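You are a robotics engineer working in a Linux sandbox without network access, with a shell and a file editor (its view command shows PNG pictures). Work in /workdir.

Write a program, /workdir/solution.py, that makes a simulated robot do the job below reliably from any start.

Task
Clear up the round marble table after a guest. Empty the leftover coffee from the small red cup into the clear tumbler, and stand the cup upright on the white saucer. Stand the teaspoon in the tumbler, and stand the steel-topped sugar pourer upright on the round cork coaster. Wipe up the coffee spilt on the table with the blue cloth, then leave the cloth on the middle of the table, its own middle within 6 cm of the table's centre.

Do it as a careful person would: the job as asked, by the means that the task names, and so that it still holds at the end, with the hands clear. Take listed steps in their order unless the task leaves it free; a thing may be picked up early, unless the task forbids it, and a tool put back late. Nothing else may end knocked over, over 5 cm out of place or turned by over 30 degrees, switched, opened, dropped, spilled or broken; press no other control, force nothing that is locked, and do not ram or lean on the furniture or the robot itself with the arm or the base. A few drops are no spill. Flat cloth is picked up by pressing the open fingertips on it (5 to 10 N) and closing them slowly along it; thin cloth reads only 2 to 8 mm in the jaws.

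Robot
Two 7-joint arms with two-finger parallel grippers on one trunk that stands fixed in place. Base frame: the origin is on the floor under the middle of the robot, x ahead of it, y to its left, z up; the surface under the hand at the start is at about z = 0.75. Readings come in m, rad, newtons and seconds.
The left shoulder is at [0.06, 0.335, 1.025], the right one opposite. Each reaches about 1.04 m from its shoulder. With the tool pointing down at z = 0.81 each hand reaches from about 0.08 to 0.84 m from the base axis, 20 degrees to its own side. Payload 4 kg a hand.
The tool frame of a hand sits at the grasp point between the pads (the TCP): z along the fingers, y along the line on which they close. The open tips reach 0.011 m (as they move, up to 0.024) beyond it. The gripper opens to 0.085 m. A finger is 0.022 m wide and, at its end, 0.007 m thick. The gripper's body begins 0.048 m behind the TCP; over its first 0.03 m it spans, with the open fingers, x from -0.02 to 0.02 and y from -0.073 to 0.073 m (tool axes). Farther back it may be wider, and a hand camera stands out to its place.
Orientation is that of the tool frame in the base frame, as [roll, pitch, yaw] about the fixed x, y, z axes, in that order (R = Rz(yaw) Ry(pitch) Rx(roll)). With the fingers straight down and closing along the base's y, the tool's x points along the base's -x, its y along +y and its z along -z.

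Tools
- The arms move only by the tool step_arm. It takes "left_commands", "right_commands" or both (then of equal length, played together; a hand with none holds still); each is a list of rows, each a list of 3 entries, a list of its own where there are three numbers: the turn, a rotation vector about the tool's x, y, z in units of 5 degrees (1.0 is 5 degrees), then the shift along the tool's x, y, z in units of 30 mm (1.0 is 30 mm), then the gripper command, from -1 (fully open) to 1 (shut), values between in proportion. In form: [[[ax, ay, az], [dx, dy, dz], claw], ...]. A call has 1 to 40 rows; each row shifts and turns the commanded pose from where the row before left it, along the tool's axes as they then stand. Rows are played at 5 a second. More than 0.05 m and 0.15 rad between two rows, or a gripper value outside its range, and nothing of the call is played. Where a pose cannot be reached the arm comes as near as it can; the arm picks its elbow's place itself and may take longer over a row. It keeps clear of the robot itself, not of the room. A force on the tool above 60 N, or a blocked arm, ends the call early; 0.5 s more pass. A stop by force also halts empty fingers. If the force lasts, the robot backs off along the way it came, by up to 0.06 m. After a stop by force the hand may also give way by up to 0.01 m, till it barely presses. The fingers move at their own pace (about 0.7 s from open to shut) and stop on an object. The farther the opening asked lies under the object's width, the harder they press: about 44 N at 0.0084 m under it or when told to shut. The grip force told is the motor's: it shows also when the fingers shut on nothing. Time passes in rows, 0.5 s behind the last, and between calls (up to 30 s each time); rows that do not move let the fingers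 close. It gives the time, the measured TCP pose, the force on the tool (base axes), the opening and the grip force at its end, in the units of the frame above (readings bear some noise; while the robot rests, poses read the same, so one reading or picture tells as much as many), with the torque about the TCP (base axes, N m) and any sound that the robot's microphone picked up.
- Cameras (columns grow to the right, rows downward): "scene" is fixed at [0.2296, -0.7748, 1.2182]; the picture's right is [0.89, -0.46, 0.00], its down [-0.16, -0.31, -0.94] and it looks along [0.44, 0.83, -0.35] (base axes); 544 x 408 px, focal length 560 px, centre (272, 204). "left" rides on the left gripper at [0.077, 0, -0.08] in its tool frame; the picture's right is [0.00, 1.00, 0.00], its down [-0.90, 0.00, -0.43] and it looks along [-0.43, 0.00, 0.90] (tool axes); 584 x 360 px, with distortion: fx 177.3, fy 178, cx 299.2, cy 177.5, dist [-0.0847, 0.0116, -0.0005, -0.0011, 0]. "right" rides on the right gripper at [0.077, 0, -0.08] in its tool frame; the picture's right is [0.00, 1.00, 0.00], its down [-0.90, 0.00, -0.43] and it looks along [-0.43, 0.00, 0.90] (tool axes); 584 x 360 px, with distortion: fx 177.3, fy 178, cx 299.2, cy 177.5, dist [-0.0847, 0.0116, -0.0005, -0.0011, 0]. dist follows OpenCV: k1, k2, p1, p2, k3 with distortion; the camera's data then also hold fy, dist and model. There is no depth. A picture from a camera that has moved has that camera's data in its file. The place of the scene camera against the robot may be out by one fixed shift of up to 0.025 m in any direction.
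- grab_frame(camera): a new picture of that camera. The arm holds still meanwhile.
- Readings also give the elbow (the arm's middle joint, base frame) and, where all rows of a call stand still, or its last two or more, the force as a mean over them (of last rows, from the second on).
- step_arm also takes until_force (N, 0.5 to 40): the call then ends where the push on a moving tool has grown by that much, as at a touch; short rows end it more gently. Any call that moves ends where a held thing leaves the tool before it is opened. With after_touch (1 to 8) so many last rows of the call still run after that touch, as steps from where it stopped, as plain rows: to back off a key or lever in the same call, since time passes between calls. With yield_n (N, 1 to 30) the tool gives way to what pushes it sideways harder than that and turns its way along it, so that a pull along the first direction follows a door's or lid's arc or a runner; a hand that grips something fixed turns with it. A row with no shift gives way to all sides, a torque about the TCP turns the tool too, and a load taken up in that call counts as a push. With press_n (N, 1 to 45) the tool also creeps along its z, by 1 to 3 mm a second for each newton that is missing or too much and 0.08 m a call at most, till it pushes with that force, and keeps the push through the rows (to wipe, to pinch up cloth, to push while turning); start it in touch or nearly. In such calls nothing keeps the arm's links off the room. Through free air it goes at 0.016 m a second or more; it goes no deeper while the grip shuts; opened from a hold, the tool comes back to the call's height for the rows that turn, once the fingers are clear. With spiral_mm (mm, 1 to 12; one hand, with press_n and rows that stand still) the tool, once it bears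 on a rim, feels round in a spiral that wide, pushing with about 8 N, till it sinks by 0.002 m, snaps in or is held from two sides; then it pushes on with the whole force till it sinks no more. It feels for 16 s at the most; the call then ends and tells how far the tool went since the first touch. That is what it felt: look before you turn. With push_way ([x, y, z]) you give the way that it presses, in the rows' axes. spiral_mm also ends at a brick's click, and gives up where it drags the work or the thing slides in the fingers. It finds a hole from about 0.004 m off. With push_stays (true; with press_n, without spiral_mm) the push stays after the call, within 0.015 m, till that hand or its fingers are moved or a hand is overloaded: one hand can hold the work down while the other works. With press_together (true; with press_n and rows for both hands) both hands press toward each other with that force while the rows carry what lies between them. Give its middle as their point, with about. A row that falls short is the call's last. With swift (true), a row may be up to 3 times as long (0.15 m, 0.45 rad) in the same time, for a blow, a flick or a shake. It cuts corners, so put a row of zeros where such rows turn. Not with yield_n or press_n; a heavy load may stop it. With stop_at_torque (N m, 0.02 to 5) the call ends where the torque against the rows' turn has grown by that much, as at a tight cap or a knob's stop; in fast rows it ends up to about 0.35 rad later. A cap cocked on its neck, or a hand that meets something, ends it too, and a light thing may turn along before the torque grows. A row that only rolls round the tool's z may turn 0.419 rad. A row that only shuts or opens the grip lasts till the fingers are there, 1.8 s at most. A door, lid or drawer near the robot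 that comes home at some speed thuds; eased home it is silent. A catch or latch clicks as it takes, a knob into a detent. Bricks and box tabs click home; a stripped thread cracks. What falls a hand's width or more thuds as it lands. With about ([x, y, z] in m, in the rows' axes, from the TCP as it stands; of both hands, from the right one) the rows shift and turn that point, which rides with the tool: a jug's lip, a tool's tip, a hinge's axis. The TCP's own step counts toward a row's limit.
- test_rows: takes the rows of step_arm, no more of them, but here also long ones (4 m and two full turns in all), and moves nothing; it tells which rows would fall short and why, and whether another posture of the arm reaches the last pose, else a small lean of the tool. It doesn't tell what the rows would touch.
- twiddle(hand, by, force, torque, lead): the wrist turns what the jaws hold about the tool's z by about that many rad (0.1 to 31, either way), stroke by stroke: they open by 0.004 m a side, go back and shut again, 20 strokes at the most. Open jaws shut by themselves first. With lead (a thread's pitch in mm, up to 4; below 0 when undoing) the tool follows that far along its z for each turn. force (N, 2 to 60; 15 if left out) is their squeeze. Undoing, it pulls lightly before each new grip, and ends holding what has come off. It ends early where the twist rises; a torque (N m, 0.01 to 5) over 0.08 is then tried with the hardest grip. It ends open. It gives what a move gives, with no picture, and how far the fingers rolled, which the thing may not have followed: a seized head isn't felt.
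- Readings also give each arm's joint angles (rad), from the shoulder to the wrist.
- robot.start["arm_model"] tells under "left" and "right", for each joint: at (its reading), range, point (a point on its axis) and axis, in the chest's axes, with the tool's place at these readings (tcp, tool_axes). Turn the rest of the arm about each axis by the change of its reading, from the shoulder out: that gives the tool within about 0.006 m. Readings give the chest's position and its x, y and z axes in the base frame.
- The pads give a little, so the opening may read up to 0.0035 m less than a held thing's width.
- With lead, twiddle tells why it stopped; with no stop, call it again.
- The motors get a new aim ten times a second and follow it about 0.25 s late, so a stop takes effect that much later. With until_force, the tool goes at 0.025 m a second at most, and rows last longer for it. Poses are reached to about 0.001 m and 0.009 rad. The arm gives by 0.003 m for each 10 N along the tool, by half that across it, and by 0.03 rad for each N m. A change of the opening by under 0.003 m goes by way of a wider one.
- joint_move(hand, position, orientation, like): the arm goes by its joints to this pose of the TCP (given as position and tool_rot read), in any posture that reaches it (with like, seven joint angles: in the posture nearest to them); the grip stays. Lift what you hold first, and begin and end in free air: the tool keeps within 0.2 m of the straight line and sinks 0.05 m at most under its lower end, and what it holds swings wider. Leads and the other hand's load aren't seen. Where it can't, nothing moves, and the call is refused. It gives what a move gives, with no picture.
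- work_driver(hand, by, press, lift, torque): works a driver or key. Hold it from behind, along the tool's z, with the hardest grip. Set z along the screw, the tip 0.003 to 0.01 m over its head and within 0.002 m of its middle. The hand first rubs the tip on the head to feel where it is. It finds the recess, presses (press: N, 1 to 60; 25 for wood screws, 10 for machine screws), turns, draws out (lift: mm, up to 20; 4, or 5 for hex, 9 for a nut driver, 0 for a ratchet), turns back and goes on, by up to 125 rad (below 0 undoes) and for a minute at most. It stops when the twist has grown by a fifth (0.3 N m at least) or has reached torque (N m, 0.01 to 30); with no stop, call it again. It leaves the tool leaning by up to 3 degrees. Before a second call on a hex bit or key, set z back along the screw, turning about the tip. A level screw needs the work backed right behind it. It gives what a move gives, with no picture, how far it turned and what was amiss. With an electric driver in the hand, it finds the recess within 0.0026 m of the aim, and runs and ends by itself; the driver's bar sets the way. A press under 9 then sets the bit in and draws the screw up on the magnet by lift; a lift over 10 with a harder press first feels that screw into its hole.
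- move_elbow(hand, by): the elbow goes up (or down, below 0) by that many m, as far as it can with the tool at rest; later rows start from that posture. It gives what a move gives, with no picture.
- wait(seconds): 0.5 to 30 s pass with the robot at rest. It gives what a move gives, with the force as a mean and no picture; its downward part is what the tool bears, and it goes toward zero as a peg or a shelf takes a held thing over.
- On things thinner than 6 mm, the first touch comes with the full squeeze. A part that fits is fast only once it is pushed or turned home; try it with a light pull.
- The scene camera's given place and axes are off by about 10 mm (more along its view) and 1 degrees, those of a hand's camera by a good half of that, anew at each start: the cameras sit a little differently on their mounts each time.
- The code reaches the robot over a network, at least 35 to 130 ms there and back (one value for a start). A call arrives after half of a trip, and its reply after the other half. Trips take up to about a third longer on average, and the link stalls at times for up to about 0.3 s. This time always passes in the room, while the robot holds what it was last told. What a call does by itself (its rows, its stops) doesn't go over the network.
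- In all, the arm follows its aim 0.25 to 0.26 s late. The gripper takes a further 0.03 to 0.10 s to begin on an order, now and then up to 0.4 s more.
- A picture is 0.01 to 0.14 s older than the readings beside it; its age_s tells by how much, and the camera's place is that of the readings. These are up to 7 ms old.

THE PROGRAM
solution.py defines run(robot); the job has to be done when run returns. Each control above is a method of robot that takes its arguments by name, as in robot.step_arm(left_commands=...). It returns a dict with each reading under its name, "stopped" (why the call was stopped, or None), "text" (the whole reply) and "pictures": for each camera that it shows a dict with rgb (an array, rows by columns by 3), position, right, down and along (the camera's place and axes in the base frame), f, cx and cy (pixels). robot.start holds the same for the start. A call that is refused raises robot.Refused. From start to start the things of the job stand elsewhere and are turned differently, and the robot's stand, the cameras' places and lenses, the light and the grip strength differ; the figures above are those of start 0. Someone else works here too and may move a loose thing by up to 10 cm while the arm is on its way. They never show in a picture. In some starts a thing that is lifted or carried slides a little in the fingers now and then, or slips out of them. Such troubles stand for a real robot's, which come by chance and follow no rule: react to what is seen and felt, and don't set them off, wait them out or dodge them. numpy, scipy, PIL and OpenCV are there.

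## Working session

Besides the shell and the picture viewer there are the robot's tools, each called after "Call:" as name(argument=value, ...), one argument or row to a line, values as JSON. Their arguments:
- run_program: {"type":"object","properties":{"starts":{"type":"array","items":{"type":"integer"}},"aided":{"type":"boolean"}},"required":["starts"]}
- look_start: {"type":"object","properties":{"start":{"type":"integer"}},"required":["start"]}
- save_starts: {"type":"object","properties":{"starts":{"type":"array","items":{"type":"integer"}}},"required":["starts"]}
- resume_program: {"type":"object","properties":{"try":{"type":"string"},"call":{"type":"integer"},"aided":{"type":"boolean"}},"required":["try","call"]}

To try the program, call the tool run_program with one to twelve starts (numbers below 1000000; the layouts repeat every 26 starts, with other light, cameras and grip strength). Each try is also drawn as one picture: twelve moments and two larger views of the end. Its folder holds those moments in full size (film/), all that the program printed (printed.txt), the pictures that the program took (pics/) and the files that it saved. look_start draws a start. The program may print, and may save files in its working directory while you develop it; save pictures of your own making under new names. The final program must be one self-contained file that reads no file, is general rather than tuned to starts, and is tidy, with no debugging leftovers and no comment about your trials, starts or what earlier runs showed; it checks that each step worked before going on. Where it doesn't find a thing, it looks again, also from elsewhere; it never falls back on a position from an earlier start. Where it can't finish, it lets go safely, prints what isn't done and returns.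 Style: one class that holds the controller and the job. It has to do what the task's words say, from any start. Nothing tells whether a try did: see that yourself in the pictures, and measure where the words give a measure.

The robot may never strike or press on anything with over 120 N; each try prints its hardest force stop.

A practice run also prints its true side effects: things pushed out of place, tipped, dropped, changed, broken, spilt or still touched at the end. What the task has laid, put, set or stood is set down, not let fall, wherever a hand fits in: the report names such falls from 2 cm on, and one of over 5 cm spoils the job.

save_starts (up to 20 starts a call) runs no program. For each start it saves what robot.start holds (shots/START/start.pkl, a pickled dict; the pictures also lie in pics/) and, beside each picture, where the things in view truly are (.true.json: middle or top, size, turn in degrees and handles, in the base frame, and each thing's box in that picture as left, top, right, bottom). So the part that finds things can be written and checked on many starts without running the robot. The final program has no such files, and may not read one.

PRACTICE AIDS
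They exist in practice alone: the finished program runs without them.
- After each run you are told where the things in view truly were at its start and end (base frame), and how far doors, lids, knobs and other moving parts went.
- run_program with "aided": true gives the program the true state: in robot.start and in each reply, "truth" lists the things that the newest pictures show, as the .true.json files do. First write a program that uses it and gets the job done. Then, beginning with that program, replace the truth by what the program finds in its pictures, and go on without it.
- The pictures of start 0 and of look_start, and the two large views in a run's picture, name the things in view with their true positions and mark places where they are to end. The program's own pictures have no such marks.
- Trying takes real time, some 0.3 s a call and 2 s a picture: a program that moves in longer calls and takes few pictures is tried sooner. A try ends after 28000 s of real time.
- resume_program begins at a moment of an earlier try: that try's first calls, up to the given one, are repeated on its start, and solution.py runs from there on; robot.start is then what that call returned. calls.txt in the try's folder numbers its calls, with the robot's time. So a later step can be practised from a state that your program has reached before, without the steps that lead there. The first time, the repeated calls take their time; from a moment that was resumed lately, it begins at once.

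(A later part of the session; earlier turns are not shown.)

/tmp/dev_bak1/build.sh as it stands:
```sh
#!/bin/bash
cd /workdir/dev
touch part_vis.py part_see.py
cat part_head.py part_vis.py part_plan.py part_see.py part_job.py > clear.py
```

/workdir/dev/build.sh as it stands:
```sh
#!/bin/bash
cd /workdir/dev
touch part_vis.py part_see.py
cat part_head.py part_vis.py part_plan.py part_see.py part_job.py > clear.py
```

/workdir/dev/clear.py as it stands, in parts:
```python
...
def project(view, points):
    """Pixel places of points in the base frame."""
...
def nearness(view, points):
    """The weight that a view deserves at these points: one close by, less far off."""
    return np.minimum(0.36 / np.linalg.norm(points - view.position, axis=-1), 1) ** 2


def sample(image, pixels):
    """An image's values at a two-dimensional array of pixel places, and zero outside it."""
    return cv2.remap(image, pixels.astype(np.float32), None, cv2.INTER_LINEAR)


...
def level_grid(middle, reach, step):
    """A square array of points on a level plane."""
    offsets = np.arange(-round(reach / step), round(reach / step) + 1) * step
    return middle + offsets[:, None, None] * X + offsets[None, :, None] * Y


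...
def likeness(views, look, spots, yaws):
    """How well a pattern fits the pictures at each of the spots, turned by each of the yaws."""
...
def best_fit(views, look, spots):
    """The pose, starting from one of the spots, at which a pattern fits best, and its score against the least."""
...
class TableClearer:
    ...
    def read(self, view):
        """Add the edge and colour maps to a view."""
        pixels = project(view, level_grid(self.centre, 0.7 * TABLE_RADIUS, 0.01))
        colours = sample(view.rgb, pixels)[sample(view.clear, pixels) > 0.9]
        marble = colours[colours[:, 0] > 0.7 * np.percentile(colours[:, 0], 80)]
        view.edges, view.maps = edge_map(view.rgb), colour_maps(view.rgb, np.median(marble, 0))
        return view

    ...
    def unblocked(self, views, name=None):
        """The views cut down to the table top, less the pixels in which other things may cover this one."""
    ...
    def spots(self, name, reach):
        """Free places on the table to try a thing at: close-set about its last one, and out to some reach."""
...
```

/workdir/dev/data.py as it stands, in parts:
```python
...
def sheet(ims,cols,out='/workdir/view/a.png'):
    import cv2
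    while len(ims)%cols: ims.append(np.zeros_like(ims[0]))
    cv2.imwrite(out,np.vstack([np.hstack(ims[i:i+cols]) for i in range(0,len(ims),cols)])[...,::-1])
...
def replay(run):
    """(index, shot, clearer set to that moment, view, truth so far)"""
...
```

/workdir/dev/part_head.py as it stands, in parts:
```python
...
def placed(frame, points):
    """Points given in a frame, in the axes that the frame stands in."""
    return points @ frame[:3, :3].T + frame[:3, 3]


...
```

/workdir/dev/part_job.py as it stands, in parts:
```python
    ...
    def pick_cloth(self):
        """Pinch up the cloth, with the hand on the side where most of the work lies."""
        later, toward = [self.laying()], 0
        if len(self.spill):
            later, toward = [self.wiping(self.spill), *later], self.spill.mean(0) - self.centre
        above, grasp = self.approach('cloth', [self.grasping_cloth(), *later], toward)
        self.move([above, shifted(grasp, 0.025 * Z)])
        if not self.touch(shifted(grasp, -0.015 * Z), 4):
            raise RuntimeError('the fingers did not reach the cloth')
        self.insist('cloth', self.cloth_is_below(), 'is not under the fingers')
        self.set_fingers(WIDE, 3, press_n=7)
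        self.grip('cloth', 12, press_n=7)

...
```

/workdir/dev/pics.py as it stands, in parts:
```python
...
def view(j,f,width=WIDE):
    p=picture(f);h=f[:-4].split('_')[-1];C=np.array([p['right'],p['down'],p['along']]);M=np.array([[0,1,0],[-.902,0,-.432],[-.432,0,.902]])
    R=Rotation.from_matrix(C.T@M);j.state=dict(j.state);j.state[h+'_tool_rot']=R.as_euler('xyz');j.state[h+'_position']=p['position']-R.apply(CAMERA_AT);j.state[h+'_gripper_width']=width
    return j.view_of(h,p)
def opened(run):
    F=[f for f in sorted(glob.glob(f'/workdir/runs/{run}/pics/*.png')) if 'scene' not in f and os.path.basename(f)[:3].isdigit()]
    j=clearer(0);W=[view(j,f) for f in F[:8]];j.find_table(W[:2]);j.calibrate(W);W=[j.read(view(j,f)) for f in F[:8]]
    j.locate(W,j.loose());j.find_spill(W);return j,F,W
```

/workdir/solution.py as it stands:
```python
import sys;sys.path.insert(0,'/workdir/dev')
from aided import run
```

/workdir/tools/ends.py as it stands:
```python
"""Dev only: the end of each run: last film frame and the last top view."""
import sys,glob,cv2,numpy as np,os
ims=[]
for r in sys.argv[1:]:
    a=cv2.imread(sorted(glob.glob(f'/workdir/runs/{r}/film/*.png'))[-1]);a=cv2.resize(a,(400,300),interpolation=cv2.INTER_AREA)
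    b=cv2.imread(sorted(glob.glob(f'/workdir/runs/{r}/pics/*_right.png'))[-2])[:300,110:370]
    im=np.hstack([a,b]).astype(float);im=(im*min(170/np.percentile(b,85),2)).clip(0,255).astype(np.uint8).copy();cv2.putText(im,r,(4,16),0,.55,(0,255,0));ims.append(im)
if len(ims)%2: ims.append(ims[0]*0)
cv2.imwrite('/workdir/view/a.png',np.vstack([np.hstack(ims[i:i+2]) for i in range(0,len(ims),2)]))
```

View /workdir/view/a.png

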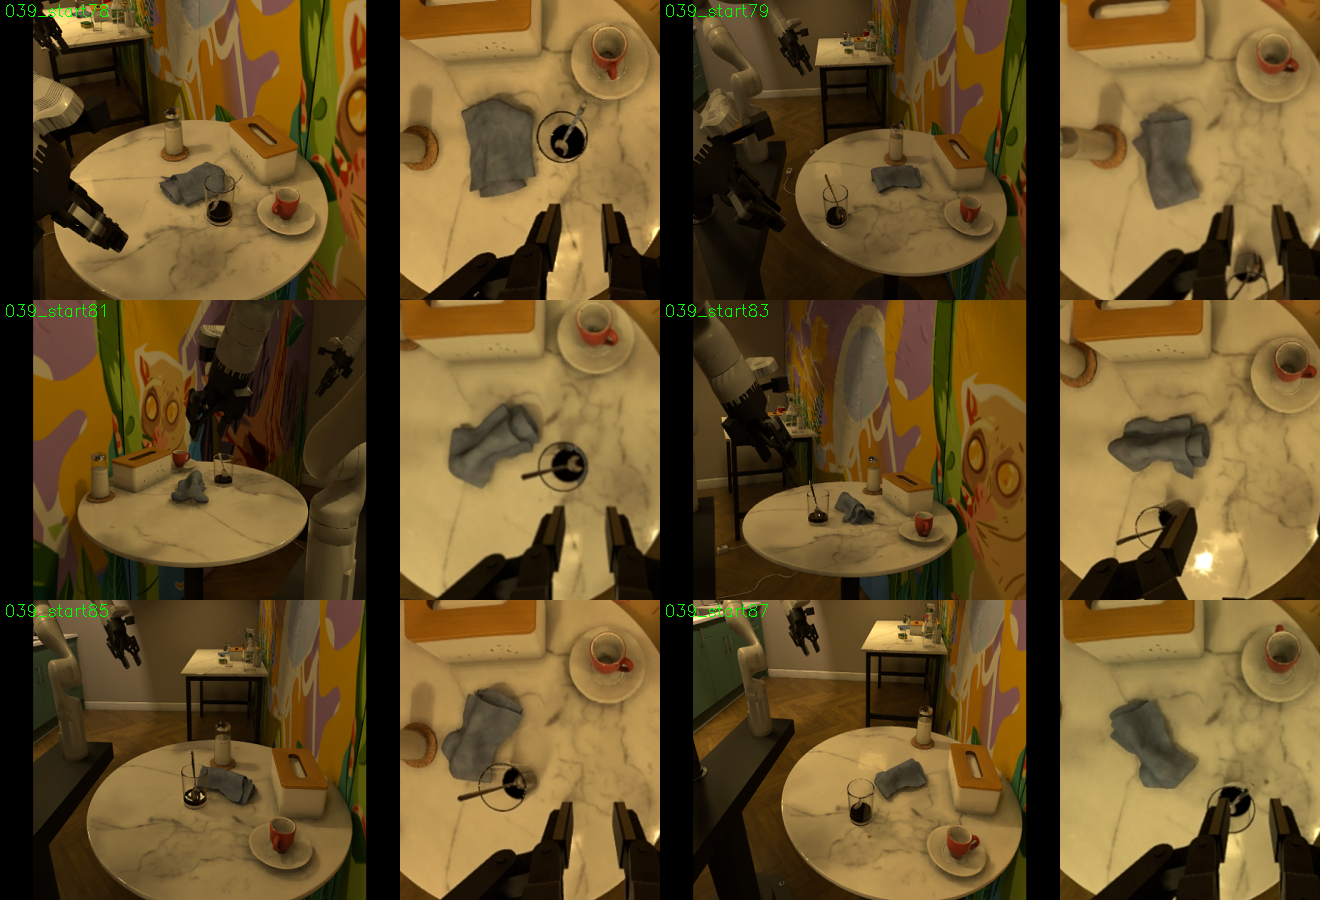

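```bash
cd /workdir; bash dev/build.sh; cp dev/clear.py solution.py; cp dev/clear.py keep/v2.py; mkdir -p keep/parts_v2; cp dev/part_*.py keep/parts_v2/; python -m pyflakes solution.py 2>&1 | head
```

```text
python3.13: No module named pyflakes
```

Call:
run_program(
  starts=[17,18,19,20,21],
)

```text
start 17: the program ran to its end; ended at 417 s after 162 calls; force stops 0; side effects: none; picture: runs/040_start17/film.png
truly, at the start (base frame, m): espresso cup middle [0.486, -0.173, 0.778], turned 86.0 degrees; tumbler middle [0.586, -0.004, 0.796], turned 119.0 degrees; saucer middle [0.745, -0.213, 0.76], turned 103.0 degrees; teaspoon middle [0.347, -0.161, 0.757], turned 19.0 degrees; sugar pourer middle [0.409, 0.358, 0.817], turned 178.0 degrees; coaster middle [0.742, 0.32, 0.753], turned -93.0 degrees; microfibre cloth middle [0.426, 0.197, 0.757]; round marble table top [0.603, 0.05, 0.75], turned -90.0 degrees
truly, at the end (base frame, m): espresso cup middle [0.74, -0.208, 0.784], turned 141.0 degrees; tumbler middle [0.586, -0.004, 0.796], turned 119.0 degrees; saucer middle [0.745, -0.213, 0.76], turned 103.0 degrees; teaspoon middle [0.596, -0.013, 0.817], turned 155.0 degrees; sugar pourer middle [0.742, 0.323, 0.823], turned -142.0 degrees; coaster middle [0.742, 0.32, 0.753], turned -93.0 degrees; microfibre cloth middle [0.62, 0.095, 0.773]; round marble table top [0.603, 0.05, 0.75], turned -90.0 degrees
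Trouble: the cloth is not under the fingers.
The table is cleared.

start 18: the program ran to its end; ended at 261 s after 107 calls; force stops 0; side effects: none; picture: runs/040_start18/film.png
truly, at the start (base frame, m): espresso cup middle [0.65, -0.183, 0.778], turned 3.0 degrees; tumbler middle [0.593, -0.077, 0.796], turned 118.0 degrees; saucer middle [0.841, -0.123, 0.76], turned -112.0 degrees; teaspoon middle [0.445, -0.134, 0.757], turned 164.0 degrees; sugar pourer middle [0.77, 0.433, 0.817], turned -61.0 degrees; coaster middle [0.676, 0.27, 0.753], turned -143.0 degrees; microfibre cloth middle [0.476, 0.247, 0.757]; round marble table top [0.653, 0.1, 0.75], turned -90.0 degrees
truly, at the end (base frame, m): espresso cup middle [0.855, -0.128, 0.784], turned 5.0 degrees; tumbler middle [0.593, -0.077, 0.796], turned 118.0 degrees; saucer middle [0.841, -0.123, 0.76], turned -112.0 degrees; teaspoon middle [0.603, -0.085, 0.817], turned 138.0 degrees; sugar pourer middle [0.677, 0.268, 0.823], turned -82.0 degrees; coaster middle [0.676, 0.27, 0.753], turned -143.0 degrees; microfibre cloth middle [0.653, 0.093, 0.771]; round marble table top [0.653, 0.1, 0.75], turned -90.0 degrees
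The table is cleared.

start 19: the program ran to its end; ended at 278 s after 110 calls; force stops 0; side effects: none; picture: runs/040_start19/film.png
truly, at the start (base frame, m): espresso cup middle [0.65, -0.302, 0.778], turned 78.0 degrees; tumbler middle [0.59, -0.13, 0.796], turned 129.0 degrees; saucer middle [0.817, -0.175, 0.76], turned 161.0 degrees; teaspoon middle [0.442, -0.086, 0.757], turned -16.0 degrees; sugar pourer middle [0.867, 0.329, 0.817], turned 167.0 degrees; coaster middle [0.689, 0.119, 0.753], turned 35.0 degrees; microfibre cloth middle [0.476, 0.197, 0.757]; round marble table top [0.653, 0.05, 0.75], turned -90.0 degrees
truly, at the end (base frame, m): espresso cup middle [0.81, -0.17, 0.784], turned 163.0 degrees; tumbler middle [0.59, -0.13, 0.796], turned 129.0 degrees; saucer middle [0.817, -0.175, 0.76], turned 161.0 degrees; teaspoon middle [0.585, -0.118, 0.817], turned -75.0 degrees; sugar pourer middle [0.69, 0.118, 0.823], turned 127.0 degrees; coaster middle [0.689, 0.119, 0.753], turned 35.0 degrees; microfibre cloth middle [0.624, 0.017, 0.773]; round marble table top [0.653, 0.05, 0.75], turned -90.0 degrees
The table is cleared.

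start 20: the program ran to its end; ended at 278 s after 109 calls; force stops 0; side effects: none; picture: runs/040_start20/film.png
truly, at the start (base frame, m): espresso cup middle [0.496, -0.298, 0.778], turned 95.0 degrees; tumbler middle [0.593, -0.107, 0.796], turned -70.0 degrees; saucer middle [0.794, -0.245, 0.76], turned 85.0 degrees; teaspoon middle [0.433, -0.087, 0.757], turned -105.0 degrees; sugar pourer middle [0.476, 0.322, 0.817], turned -8.0 degrees; coaster middle [0.763, 0.212, 0.753], turned -7.0 degrees; microfibre cloth middle [0.426, 0.147, 0.757]; round marble table top [0.603, 0.0, 0.75], turned -90.0 degrees
truly, at the end (base frame, m): espresso cup middle [0.786, -0.238, 0.784], turned 161.0 degrees; tumbler middle [0.593, -0.107, 0.796], turned -70.0 degrees; saucer middle [0.794, -0.245, 0.76], turned 85.0 degrees; teaspoon middle [0.599, -0.118, 0.817], turned 117.0 degrees; sugar pourer middle [0.761, 0.217, 0.823], turned 12.0 degrees; coaster middle [0.763, 0.212, 0.753], turned -7.0 degrees; microfibre cloth middle [0.603, 0.016, 0.77]; round marble table top [0.603, 0.0, 0.75], turned -90.0 degrees
The cup has slid 11 mm in the fingers.
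The table is cleared.

start 21: the program ran to its end; ended at 310 s after 123 calls; force stops 0; side effects: none; picture: runs/040_start21/film.png
truly, at the start (base frame, m): espresso cup middle [0.663, -0.218, 0.778], turned 161.0 degrees; tumbler middle [0.531, -0.165, 0.796], turned 120.0 degrees; saucer middle [0.857, -0.125, 0.76], turned -171.0 degrees; teaspoon middle [0.383, -0.072, 0.757], turned 22.0 degrees; sugar pourer middle [0.585, 0.444, 0.817], turned -82.0 degrees; coaster middle [0.896, 0.309, 0.753], turned 120.0 degrees; microfibre cloth middle [0.476, 0.247, 0.757]; round marble table top [0.653, 0.1, 0.75], turned -90.0 degrees
truly, at the end (base frame, m): espresso cup middle [0.853, -0.124, 0.784], turned -167.0 degrees; tumbler middle [0.531, -0.165, 0.796], turned 120.0 degrees; saucer middle [0.857, -0.125, 0.76], turned -171.0 degrees; teaspoon middle [0.531, -0.152, 0.817], turned -79.0 degrees; sugar pourer middle [0.896, 0.308, 0.823], turned -119.0 degrees; coaster middle [0.896, 0.309, 0.753], turned 120.0 degrees; microfibre cloth middle [0.658, 0.096, 0.77]; round marble table top [0.653, 0.1, 0.75], turned -90.0 degrees
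Trouble: the spoon is not between the fingers.
The table is cleared.
```

```bash
cd /workdir; python tools/ends.py 040_start17 040_start18 040_start19 040_start20 040_start21; cat runs/040_start17/calls.txt | sed -n 75,170p | cut -c1-110 | awk '{printf "%s | ", $0} END {print ""}' | cut -c1-5000
```

```text
75 193.8 s step_arm | 76 193.9 s grab_frame | 77 196.1 s step_arm | 78 205.6 s joint_move | 79 207.3 s step_arm | 80 207.4 s grab_frame | 81 212.5 s joint_move | 82 213.4 s step_arm | 83 213.5 s grab_frame | 84 215.9 s step_arm | 85 216.0 s grab_frame | 86 222.8 s joint_move | 87 224.8 s step_arm | 88 224.9 s grab_frame | 89 230.3 s joint_move | 90 231.1 s step_arm | 91 231.2 s grab_frame | 92 235.0 s joint_move | 93 236.0 s step_arm | 94 236.1 s grab_frame | 95 249.2 s joint_move | 96 250.1 s step_arm | 97 252.7 s step_arm | 98 252.8 s grab_frame | 99 254.1 s step_arm | 100 254.2 s grab_frame | 101 257.8 s step_arm | 102 257.9 s grab_frame | 103 259.8 s step_arm | 104 264.8 s step_arm | 105 264.9 s grab_frame | 106 269.3 s step_arm | 107 271.9 s step_arm | 108 273.2 s step_arm | 109 275.6 s step_arm | 110 275.8 s grab_frame | 111 282.3 s step_arm | 112 289.2 s joint_move | 113 290.0 s step_arm | 114 291.0 s step_arm | 115 291.2 s grab_frame | 116 292.9 s step_arm | 117 295.5 s step_arm | 118 295.7 s grab_frame | 119 297.0 s step_arm | 120 302.0 s step_arm | 121 307.2 s step_arm | 122 314.0 s step_arm | 123 316.8 s step_arm | 124 325.4 s step_arm | 125 327.1 s step_arm | 126 330.7 s step_arm | 127 338.0 s step_arm | 128 340.4 s step_arm | 129 347.5 s step_arm | 130 349.9 s step_arm | 131 352.4 s step_arm | 132 352.5 s grab_frame | 133 355.7 s step_arm | 134 355.9 s grab_frame | 135 358.2 s step_arm | 136 358.4 s grab_frame | 137 362.8 s joint_move | 138 366.0 s step_arm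 | 139 366.1 s grab_frame | 140 371.5 s joint_move | 141 372.5 s step_arm | 142 372.6 s grab_frame | 143 374.8 s step_arm | 144 374.9 s grab_frame | 145 386.1 s joint_move | 146 387.2 s step_arm | 147 390.2 s step_arm | 148 390.4 s grab_frame | 149 392.1 s step_arm | 150 394.7 s step_arm | 151 394.8 s grab_frame | 152 396.4 s step_arm | 153 398.8 s step_arm | 154 399.6 s step_arm | 155 402.2 s step_arm | 156 402.4 s grab_frame | 157 404.6 s step_arm | 158 404.8 s grab_frame | 159 409.7 s joint_move | 160 410.6 s step_arm | 161 410.7 s grab_frame | 162 417.4 s joint_move | 
```

View /workdir/view/a.png

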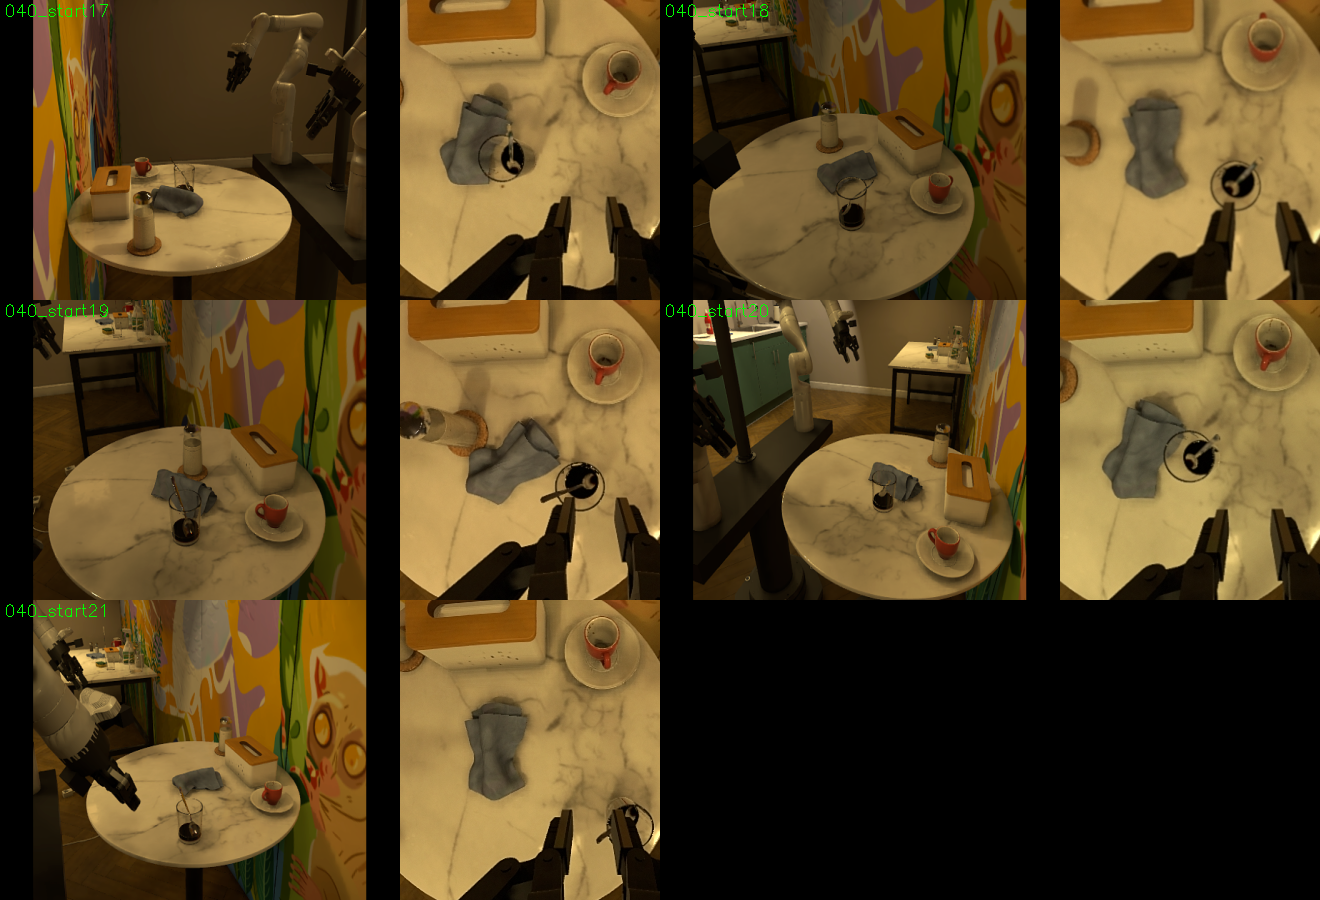

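```bash
cd /workdir; cat runs/040_start17/calls.txt | sed -n 1,75p | cut -c1-110 | sed 's/step_arm/s/; s/grab_frame/PIC/; s/joint_move/J/' | awk '{printf "%s|", $0} END {print ""}'; ls runs/040_start17/pics | grep png | tr '\n' ' '; cat dev/pics.py; cat tools/mont.py
```

```text
1 7.8 s J|2 10.9 s s|3 11.0 s PIC|4 14.2 s s|5 14.4 s PIC|6 16.7 s s|7 16.9 s PIC|8 22.3 s J|9 24.9 s s|10 25.0 s PIC|11 29.6 s J|12 30.4 s s|13 30.5 s PIC|14 33.0 s s|15 33.1 s PIC|16 55.6 s J|17 58.0 s s|18 58.2 s PIC|19 64.0 s J|20 64.9 s s|21 65.0 s PIC|22 67.2 s s|23 67.4 s PIC|24 74.2 s J|25 76.4 s s|26 76.6 s PIC|27 82.0 s J|28 82.8 s s|29 83.0 s PIC|30 86.7 s J|31 87.5 s s|32 87.7 s PIC|33 104.6 s s|34 107.1 s s|35 107.2 s PIC|36 108.4 s s|37 108.5 s PIC|38 112.0 s s|39 112.2 s PIC|40 114.0 s s|41 120.3 s s|42 120.4 s PIC|43 122.6 s s|44 125.2 s s|45 125.3 s PIC|46 128.1 s s|47 130.2 s wait|48 134.4 s s|49 134.6 s PIC|50 137.5 s s|51 137.7 s PIC|52 141.2 s s|53 143.9 s s|54 145.2 s s|55 147.6 s s|56 147.8 s PIC|57 150.4 s s|58 162.4 s J|59 163.9 s s|60 165.3 s s|61 165.4 s PIC|62 167.5 s s|63 169.1 s s|64 169.2 s PIC|65 170.5 s s|66 171.6 s s|67 172.4 s s|68 173.5 s s|69 175.7 s s|70 182.5 s s|71 182.6 s PIC|72 187.4 s s|73 190.1 s s|74 191.3 s s|75 193.8 s s|
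000_left.png 000_right.png 000_scene.png 004_left.png 007_left.png 009_left.png 013_right.png 017_right.png 019_right.png 023_left.png 027_left.png 029_left.png 033_right.png 037_right.png 041_right.png 045_right.png 047_right.png 050_right.png 054_right.png 057_right.png 062_right.png 065_right.png 071_right.png 077_right.png 080_right.png 089_right.png 095_right.png 100_left.png 103_left.png 105_left.png 109_right.png 112_right.png 116_right.png 121_left.png 123_left.png 125_left.png 129_left.png 134_left.png 140_left.png 143_left.png 160_left.png 162_left.png 164_left.png 168_right.png 171_right.png 173_right.png 178_left.png 181_left.png 186_left.png 188_left.png 192_left.png """Dev only: views from the pictures that an unaided try saved."""
import sys,glob,json,os,cv2;sys.path.insert(0,'/workdir/dev')
from data import *;from clear import *
np.set_printoptions(precision=3,suppress=True,linewidth=200)
def picture(f):
    p={k:(np.array(v) if isinstance(v,list) else v) for k,v in json.load(open(f[:-4]+'.json')).items()};p['rgb']=cv2.imread(f)[...,::-1].copy();return p
def view(j,f,width=WIDE):
    p=picture(f);h=f[:-4].split('_')[-1];C=np.array([p['right'],p['down'],p['along']]);M=np.array([[0,1,0],[-.902,0,-.432],[-.432,0,.902]])
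    R=Rotation.from_matrix(C.T@M);j.state=dict(j.state);j.state[h+'_tool_rot']=R.as_euler('xyz');j.state[h+'_position']=p['position']-R.apply(CAMERA_AT);j.state[h+'_gripper_width']=width
    return j.view_of(h,p)
def opened(run):
    F=[f for f in sorted(glob.glob(f'/workdir/runs/{run}/pics/*.png')) if 'scene' not in f and os.path.basename(f)[:3].isdigit()]
    j=clearer(0);W=[view(j,f) for f in F[:8]];j.find_table(W[:2]);j.calibrate(W);W=[j.read(view(j,f)) for f in F[:8]]
    j.locate(W,j.loose());j.find_spill(W);return j,F,W
import sys,cv2,numpy as np
def mont(files,cols,out,scale=1.0,gain=1.0):
    ims=[cv2.imread(f) for f in files]
    h=max(i.shape[0] for i in ims);w=max(i.shape[1] for i in ims)
    rows=(len(ims)+cols-1)//cols
    M=np.zeros((rows*h,cols*w,3),np.uint8)
    for k,i in enumerate(ims):
        if gain!=1: i=np.clip(i.astype(float)*gain,0,255).astype(np.uint8)
        i=i.copy()
        cv2.putText(i,files[k][-32:],(3,12),0,0.4,(0,255,0),1)
        M[k//cols*h:k//cols*h+i.shape[0],k%cols*w:k%cols*w+i.shape[1]]=i
    if scale!=1: M=cv2.resize(M,None,fx=scale,fy=scale,interpolation=cv2.INTER_AREA if scale<1 else cv2.INTER_CUBIC)
    cv2.imwrite(out,M)
if __name__=='__main__':
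    mont(sys.argv[4:],int(sys.argv[2]),sys.argv[1],float(sys.argv[3]))
```

View /workdir/runs/040_start17/film.png

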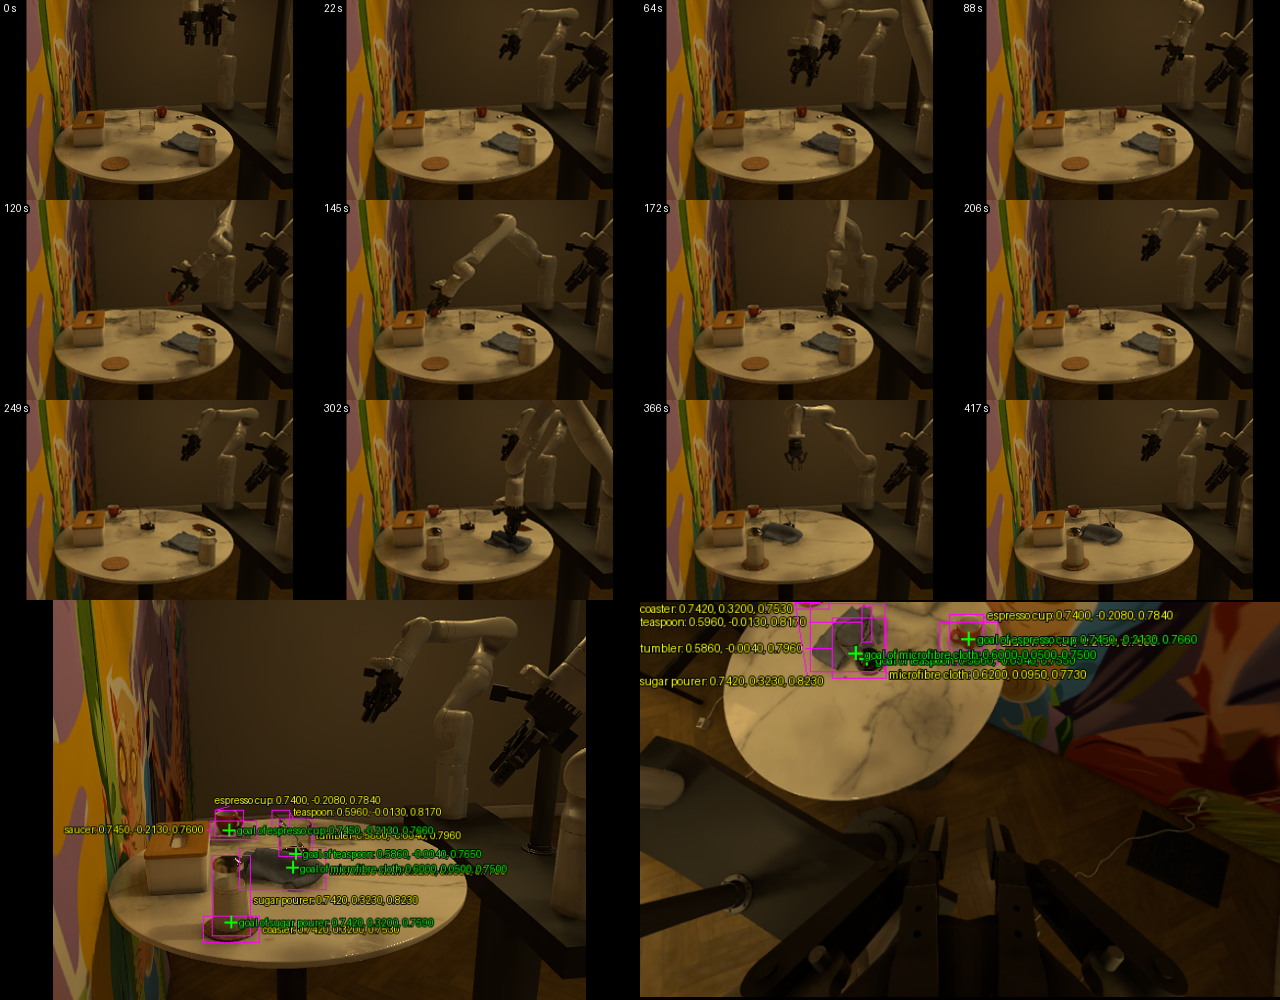

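```bash
cd /workdir/dev; export OMP_NUM_THREADS=1; cat > /tmp/t17.py <<'E'
import sys;sys.path.insert(0,'/workdir/dev')
from pics import *
j,F,W=opened('040_start17')
print(j.centre,{k:v[:2,3] for k,v in j.things.items()})
true=np.array([[0.409,0.358,.75]])
look=PATTERNS['pourer']
def rep(V,tag):
    j2=j; j2.things.pop('pourer',None)
    f,m=best_fit(V,look,j.spots('pourer',np.inf)); f2,m2=best_fit(V,look,level_grid(true[0],.012,.002).reshape(-1,3))
    print(tag,f[:2,3],round(m,2),f2[:2,3],round(m2,2),likeness(V,look,f2[None,:3,3],np.zeros(1)).ravel())
rep(W,'first')
W2=[j.read(view(j,f)) for f in F[8:14]]
rep(W+W2,'both'); rep(W2,'second')
W3=[j.read(view(j,f)) for f in F if os.path.basename(f)[:3] in('100','103','105','109','112','116')]
rep(W3,'seek')
tiles=[]
for v,f in zip(W+W2,F):
    p=project(v,true[0]+.07*Z)
    if 0<p[0]<584 and 0<p[1]<360:
        print(os.path.basename(f),p,nearness(v,true), likeness([v],look,true,np.zeros(1)).ravel())
        t=cv2.getRectSubPix(v.rgb.astype(np.uint8),(110,110),tuple(map(float,p)));t=cv2.resize(t,None,fx=3,fy=3,interpolation=cv2.INTER_CUBIC)
        tiles.append(t)
while len(tiles)%4: tiles.append(0*tiles[0])
cv2.imwrite('/workdir/view/a.png',np.vstack([np.hstack(tiles[k:k+4]) for k in range(0,len(tiles),4)])[...,::-1])
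E
python /tmp/t17.py
```

```text
[0.603 0.049 0.75 ] {'tissue box': array([0.847, 0.045]), 'tumbler': array([ 0.586, -0.005]), 'cup': array([ 0.485, -0.186]), 'cloth': array([0.431, 0.193]), 'coaster': array([0.742, 0.32 ]), 'saucer': array([ 0.749, -0.214]), 'spoon': array([ 0.344, -0.165])}
first [0.406 0.36 ] 0.96 [0.406 0.361] 0.96 [ 0.519 -0.026  0.325 -0.056 -0.016]
both [0.406 0.359] 0.93 [0.406 0.359] 0.93 [ 0.5   -0.034  0.332 -0.061 -0.01 ]
second [0.406 0.358] 0.93 [0.407 0.359] 0.93 [ 0.494 -0.032  0.335 -0.068 -0.003]
seek [0.408 0.358] 1.01 [0.408 0.358] 1.01 [ 0.56  -0.031  0.331 -0.062 -0.011]
000_left.png [375.931 151.369] [0.405] [ 0.255 -0.041  0.221 -0.03  -0.01 ]
000_right.png [466.461 153.205] [0.265] [ 0.186 -0.016  0.138 -0.053 -0.001]
004_left.png [350.297 183.249] [0.862] [ 0.362 -0.086  0.165 -0.007 -0.044]
007_left.png [235.622 249.607] [0.695] [ 0.208  0.     0.298 -0.017  0.   ]
009_left.png [199.93  106.421] [0.717] [ 0.639 -0.071  0.377 -0.082 -0.002]
017_right.png [ 55.727 240.409] [0.288] [ 0.24  -0.     0.133 -0.009 -0.004]
019_right.png [ 61.532 113.822] [0.34] [ 0.324 -0.005  0.158 -0.008  0.   ]
023_left.png [311.442 196.621] [0.877] [ 0.447 -0.022  0.275 -0.066 -0.008]
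027_left.png [179.26  204.366] [0.651] [ 0.374 -0.022  0.283 -0.04  -0.037]
029_left.png [220.021  61.386] [0.681] [ 0.461 -0.018  0.376 -0.12  -0.017]
037_right.png [157.957 337.567] [0.319] [0. 0. 0. 0. 0.]
041_right.png [102.356 231.084] [0.39] [ 0.339 -0.006  0.205 -0.069 -0.001]
```

View /workdir/view/a.png

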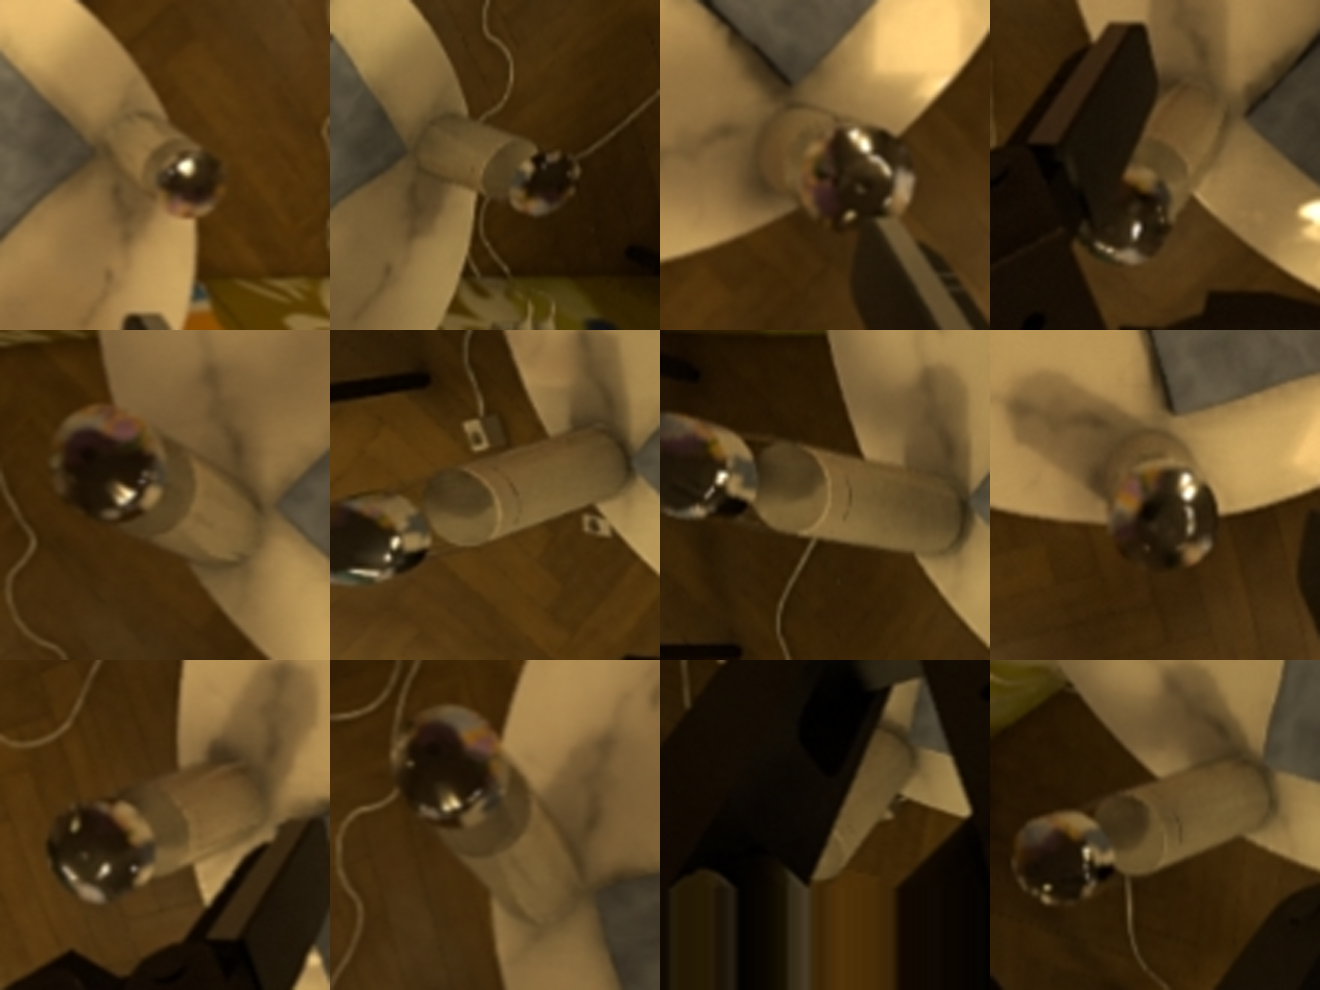

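```bash
cd /workdir/dev; cat data.py; export OMP_NUM_THREADS=1; cat > /tmp/margins.py <<'E'
import sys;sys.path.insert(0,'/workdir/dev')
from pics import *
import pickle
for run in sys.argv[1:]:
    try: j,F,W=opened(run)
    except Exception as e: print(run,'ERR',e);continue
    found=dict(j.things);out=[]
    j.things={}
    for name in TALL+FLAT:
        if name=='cloth': 
            if name in found: j.things[name]=found[name]
            continue
        V=j.unblocked(W,name) if name in FLAT else W
        S=j.spots(name,np.inf);look=PATTERNS[name]
        f,m=best_fit(V,look,S)
        far=np.linalg.norm(S-placed(f,look.origin),axis=1)>(0.15 if name=='tissue box' else 0.045)
        f2,m2=best_fit(V,look,S[far])
        out.append('%s %.2f/%.2f'%(name[:3],m,m2));j.things[name]=f
    print(run,' '.join(out),flush=True)
E
R=$(cd ../runs; ls -d 014* 015* 017* 018* 026* 027* 031* 037* 039* 040*); echo $R | wc -w; A=$(echo $R | tr ' ' '\n' | awk 'NR%2'); B=$(echo $R | tr ' ' '\n' | awk '!(NR%2)'); (timeout 560 python /tmp/margins.py $A > /tmp/m1.txt 2>&1 &); timeout 560 python /tmp/margins.py $B > /tmp/m2.txt 2>&1; sleep 10; sort /tmp/m1.txt /tmp/m2.txt
```

```text
"""Dev only: load saved pictures with truth."""
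import pickle,glob,sys,numpy as np
sys.path.insert(0,'/workdir/dev')
NAMES={'espresso cup':'cup','tumbler':'tumbler','saucer':'saucer','teaspoon':'spoon','sugar pourer':'pourer','coaster':'coaster','microfibre cloth':'cloth','round marble table':'table'}
SURVEYS=[1,2,3,5,6,7,8,9,10,11,12]
def survey(s):
    sh=pickle.load(open(f'/workdir/runs/009_start{s}/shots.pkl','rb'));T={}
    for c,g,st in sh:
        for t in g['truth']:
            if t['name'] in NAMES: T[NAMES[t['name']]]=t
    return [(c,g['pictures'][c],st) for c,g,st in sh if c!='scene'],T
def clearer(s):
    import clear
    class R: start=pickle.load(open(f'/workdir/shots/{s%26}/start.pkl','rb'))
    return clear.TableClearer(R)
def views_of(j,V):
    out=[]
    for c,p,st in V:
        j.state=st;out.append(j.view_of(c,p))
    return out
def shots(run): return pickle.load(open(f'/workdir/runs/{run}/shots.pkl','rb'))['shots']
_cal={}
def calibrated(s):
    V,T=survey(s);j=clearer(s);W=views_of(j,V);j.find_table(W[:2]);j.calibrate(W);return j,views_of(j,V),T
def true_of(sh):
    return {NAMES[t['name']]:t for t in sh['truth'] if t['name'] in NAMES}
def crop(v,P,lines,size=300,span=0.09,gain=None):
    import cv2
    from clear import project
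    c=project(v,np.array(P));d=np.linalg.norm(np.array(P)-v.position);half=span/d*177*1.05;k=size/2/half
    M=np.array([[k,0,size/2-k*c[0]],[0,k,size/2-k*c[1]]],float)
    im=cv2.warpAffine(v.rgb,M,(size,size),flags=cv2.INTER_CUBIC);im=(im/np.percentile(v.rgb.reshape(-1,3),90,axis=0)*210).clip(0,255).astype(np.uint8)
    for L in lines:
        for p in project(v,L).reshape(-1,2)@M[:,:2].T+M[:,2]: cv2.circle(im,(int(p[0]*8),int(p[1]*8)),8,(0,255,0),-1,cv2.LINE_AA,3)
    return im
def sheet(ims,cols,out='/workdir/view/a.png'):
    import cv2
    while len(ims)%cols: ims.append(np.zeros_like(ims[0]))
    cv2.imwrite(out,np.vstack([np.hstack(ims[i:i+cols]) for i in range(0,len(ims),cols)])[...,::-1])
def all_surveys():
    import os
    f='/tmp/cal.pkl'
    if not os.path.exists(f):
        out={}
        for s in SURVEYS:
            j,W,T=calibrated(s);out[s]=(j.centre,j.mounts)
        pickle.dump(out,open(f,'wb'))
    cal=pickle.load(open(f,'rb'))
    for s in SURVEYS:
        V,T=survey(s);j=clearer(s);j.centre,j.mounts=cal[s];yield s,j,[j.read(v) for v in views_of(j,V)],T
def replay(run):
    """(index, shot, clearer set to that moment, view, truth so far)"""
    import re
    j=clearer(int(re.search(r'start(\d+)',run)[1])%13);T={}
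    for i,x in enumerate(shots(run)):
        if x['truth']: T.update(true_of(x))
        if x['camera']=='scene': continue
        j.centre=x['centre'];j.state=x['state'];j.load=x['load'];j.hold=x['hold'];j.hand=x['hand'];j.things=dict(x['things'])
        if 'mounts' in x: j.mounts=x['mounts']
        elif int(run[9:]) in SURVEYS: j.mounts=pickle.load(open('/tmp/cal.pkl','rb'))[int(run[9:])][1]
        yield i,x,j,(lambda:j.read(j.view_of(x['camera'],x['pic']))),T
38
014_start26 tis 2.05/1.26 tum 1.23/0.51 cup 1.49/0.40 pou 1.28/0.63 coa 1.81/0.81 sau 1.39/0.80 spo 1.37/0.85
014_start29 tis 2.10/1.21 tum 1.25/0.51 cup 1.46/0.43 pou 1.22/0.60 coa 1.77/0.80 sau 1.41/0.65 spo 1.13/0.97
014_start30 tis 2.11/0.80 tum 1.29/0.56 cup 1.36/0.41 pou 1.21/0.70 coa 1.80/0.75 sau 1.40/0.69 spo 1.36/0.85
014_start35 tis 2.12/0.77 tum 1.30/0.51 cup 1.44/0.41 pou 1.34/0.80 coa 1.78/0.78 sau 1.40/0.70 spo 1.36/0.90
015_start32 tis 2.07/1.16 tum 1.32/0.56 cup 1.45/0.46 pou 1.22/0.63 coa 1.79/0.68 sau 1.43/0.74 spo 1.35/0.91
015_start34 tis 2.09/0.89 tum 1.25/0.54 cup 1.36/0.40 pou 1.17/0.67 coa 1.79/0.73 sau 1.39/0.68 spo 1.26/0.84
015_start36 tis 2.05/1.31 tum 1.18/0.53 cup 1.51/0.42 pou 1.32/0.63 coa 1.71/0.75 sau 1.42/0.73 spo 1.41/0.91
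017_start37 tis 2.09/0.85 tum 1.24/0.52 cup 1.44/0.40 pou 1.23/0.69 coa 1.79/0.80 sau 1.39/0.85 spo 1.22/0.91
017_start38 tis 2.06/1.01 tum 1.25/0.44 cup 1.49/0.46 pou 1.15/0.65 coa 1.80/0.75 sau 1.42/0.71 spo 1.33/0.90
017_start62 tis 2.06/1.33 tum 1.24/0.53 cup 1.50/0.44 pou 1.22/0.60 coa 1.72/0.77 sau 1.42/0.76 spo 1.40/0.91
018_start27 tis 2.07/0.79 tum 1.14/0.55 cup 1.36/0.43 pou 1.35/0.61 coa 1.81/0.78 sau 1.38/0.67 spo 1.44/1.00
018_start28 tis 2.02/1.23 tum 1.30/0.58 cup 1.42/0.44 pou 1.27/0.69 coa 1.78/0.68 sau 1.51/0.75 spo 1.41/0.91
018_start31 tis 2.04/1.02 tum 1.27/0.47 cup 1.44/0.40 pou 1.32/0.74 coa 1.80/0.75 sau 1.40/0.71 spo 1.39/0.96
018_start33 tis 2.11/0.72 tum 1.29/0.58 cup 1.41/0.45 pou 1.23/0.71 coa 1.79/0.83 sau 1.37/0.71 spo 1.29/0.89
026_start52 tis 2.09/1.17 tum 1.32/0.53 cup 1.55/0.43 pou 1.32/0.60 coa 1.80/0.75 sau 1.39/0.82 spo 1.39/0.93
026_start58 tis 2.06/1.03 tum 1.23/0.47 cup 1.34/0.42 pou 1.22/0.63 coa 1.79/0.77 sau 1.37/0.78 spo 1.29/0.94
026_start60 tis 2.10/0.75 tum 1.25/0.54 cup 1.41/0.39 pou 1.27/0.75 coa 1.79/0.77 sau 1.40/0.68 spo 1.25/0.84
027_start13 tis 2.12/0.79 tum 1.25/0.56 cup 1.41/0.41 pou 1.29/0.72 coa 1.78/0.78 sau 1.32/0.76 spo 1.22/0.93
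027_start14 tis 2.05/1.02 tum 1.25/0.49 cup 1.40/0.46 pou 1.22/0.68 coa 1.81/0.77 sau 1.38/0.68 spo 1.41/0.94
027_start15 tis 2.11/0.83 tum 1.30/0.50 cup 1.43/0.45 pou 1.24/0.68 coa 1.78/0.75 sau 1.41/0.66 spo 1.28/0.88
027_start16 tis 2.09/1.01 tum 1.18/0.55 cup 1.39/0.41 pou 1.28/0.62 coa 1.81/0.71 sau 1.39/0.72 spo 1.37/0.98
031_start26 tis 2.07/1.27 tum 1.22/0.51 cup 1.49/0.44 pou 1.31/0.62 coa 1.81/0.81 sau 1.40/0.80 spo 1.37/0.83
031_start28 tis 2.01/1.23 tum 1.27/0.59 cup 1.42/0.43 pou 1.26/0.70 coa 1.79/0.71 sau 1.50/0.79 spo 1.42/0.91
031_start30 tis 2.09/0.82 tum 1.30/0.54 cup 1.37/0.41 pou 1.20/0.70 coa 1.79/0.74 sau 1.39/0.71 spo 1.35/0.90
031_start41 tis 2.03/1.26 tum 1.27/0.56 cup 1.49/0.41 pou 1.31/0.66 coa 1.76/0.76 sau 1.39/0.68 spo 1.33/0.86
037_start26 tis 2.04/1.22 tum 1.23/0.51 cup 1.49/0.40 pou 1.27/0.64 coa 1.81/0.80 sau 1.38/0.81 spo 1.37/0.84
037_start42 tis 2.14/0.86 tum 1.17/0.61 cup 1.39/0.42 pou 1.32/0.77 coa 1.80/0.76 sau 1.44/0.70 spo 1.38/0.89
039_start78 tis 2.12/1.01 tum 1.29/0.54 cup 1.51/0.40 pou 1.34/0.58 coa 1.79/0.72 sau 1.42/0.86 spo 1.38/0.84
039_start79 tis 2.04/1.02 tum 1.12/0.56 cup 1.37/0.41 pou 1.33/0.59 coa 1.83/0.79 sau 1.36/0.70 spo 1.45/1.02
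039_start81 tis 2.05/1.01 tum 1.15/0.54 cup 1.33/0.40 pou 1.22/0.72 coa 1.73/0.78 sau 1.34/0.67 spo 1.12/0.84
039_start83 tis 2.09/0.96 tum 1.24/0.44 cup 1.38/0.44 pou 1.21/0.79 coa 1.78/0.81 sau 1.42/0.71 spo 1.34/0.95
039_start85 tis 2.06/1.25 tum 1.32/0.57 cup 1.39/0.45 pou 1.20/0.67 coa 1.80/0.77 sau 1.42/0.81 spo 1.27/0.88
```

```bash
cd /workdir/dev; export OMP_NUM_THREADS=1; cat > /tmp/below.py <<'E'
import sys;sys.path.insert(0,'/workdir/dev')
from pics import *
import pickle
ims=[]
for run in sys.argv[1:]:
  try:
    for i,x,j,V,T in replay(run):
        if 'cloth_is_below' in x['who']:
            v=V();P=placed(j.things['cloth'], level_grid(0.01 * Z, 1, 0.2) * [0.05, 0.025, 1]);px=project(v,P);c=sample(v.clear,px)
            s=(c*sample(v.maps['blue'],px)).sum()/c.sum();s2=(c*sample(v.maps['plain'],px)).sum()/c.sum()
            print(run,'%.2f plain %.2f clear %.2f'%(s,s2,c.mean()),end='; ')
            if s<.85:
                a=(v.rgb*1.6).clip(0,255).astype(np.uint8)
                for p,k in zip(px.reshape(-1,2),c.ravel()):
                    if k>.5: cv2.circle(a,tuple(map(int,p)),1,(0,255,0))
                ims+= [a,np.dstack([(v.maps['blue']*255).astype(np.uint8)]*3)]
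  except Exception as e: print(run,'ERR',e)
sheet(ims[:8],2)
E
python /tmp/below.py $(cd ../runs; ls -d 014* 015* 017* 018* 026* 031* 037* 039*)
```

```text
014_start26 1.00 plain 0.00 clear 1.00; 014_start26 1.00 plain 0.00 clear 1.00; 014_start29 0.97 plain 0.03 clear 1.00; 014_start29 0.49 plain 0.13 clear 1.00; 014_start30 1.00 plain 0.00 clear 1.00; 014_start30 0.94 plain 0.00 clear 1.00; 014_start35 1.00 plain 0.00 clear 1.00; 014_start35 1.00 plain 0.00 clear 1.00; 017_start37 1.00 plain 0.00 clear 1.00; 017_start38 1.00 plain 0.00 clear 1.00; 017_start38 0.35 plain 0.00 clear 0.99; 017_start38 0.78 plain 0.00 clear 1.00; 017_start62 1.00 plain 0.00 clear 1.00; 017_start62 1.00 plain 0.00 clear 1.00; 018_start27 0.99 plain 0.00 clear 1.00; 018_start28 0.99 plain 0.00 clear 1.00; 018_start31 1.00 plain 0.00 clear 1.00; 018_start33 0.99 plain 0.00 clear 1.00; 026_start52 0.96 plain 0.12 clear 1.00; 026_start58 0.99 plain 0.00 clear 1.00; 026_start60 1.00 plain 0.00 clear 1.00; 037_start26 1.00 plain 0.00 clear 1.00; 037_start42 1.00 plain 0.00 clear 1.00; 039_start78 0.52 plain 0.09 clear 1.00; 039_start78 0.95 plain 0.00 clear 1.00; 039_start79 1.00 plain 0.00 clear 1.00; 039_start81 1.00 plain 0.00 clear 1.00; 039_start83 1.00 plain 0.00 clear 1.00; 039_start85 0.90 plain 0.00 clear 1.00; 039_start87 0.99 plain 0.00 clear 1.00; 
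```

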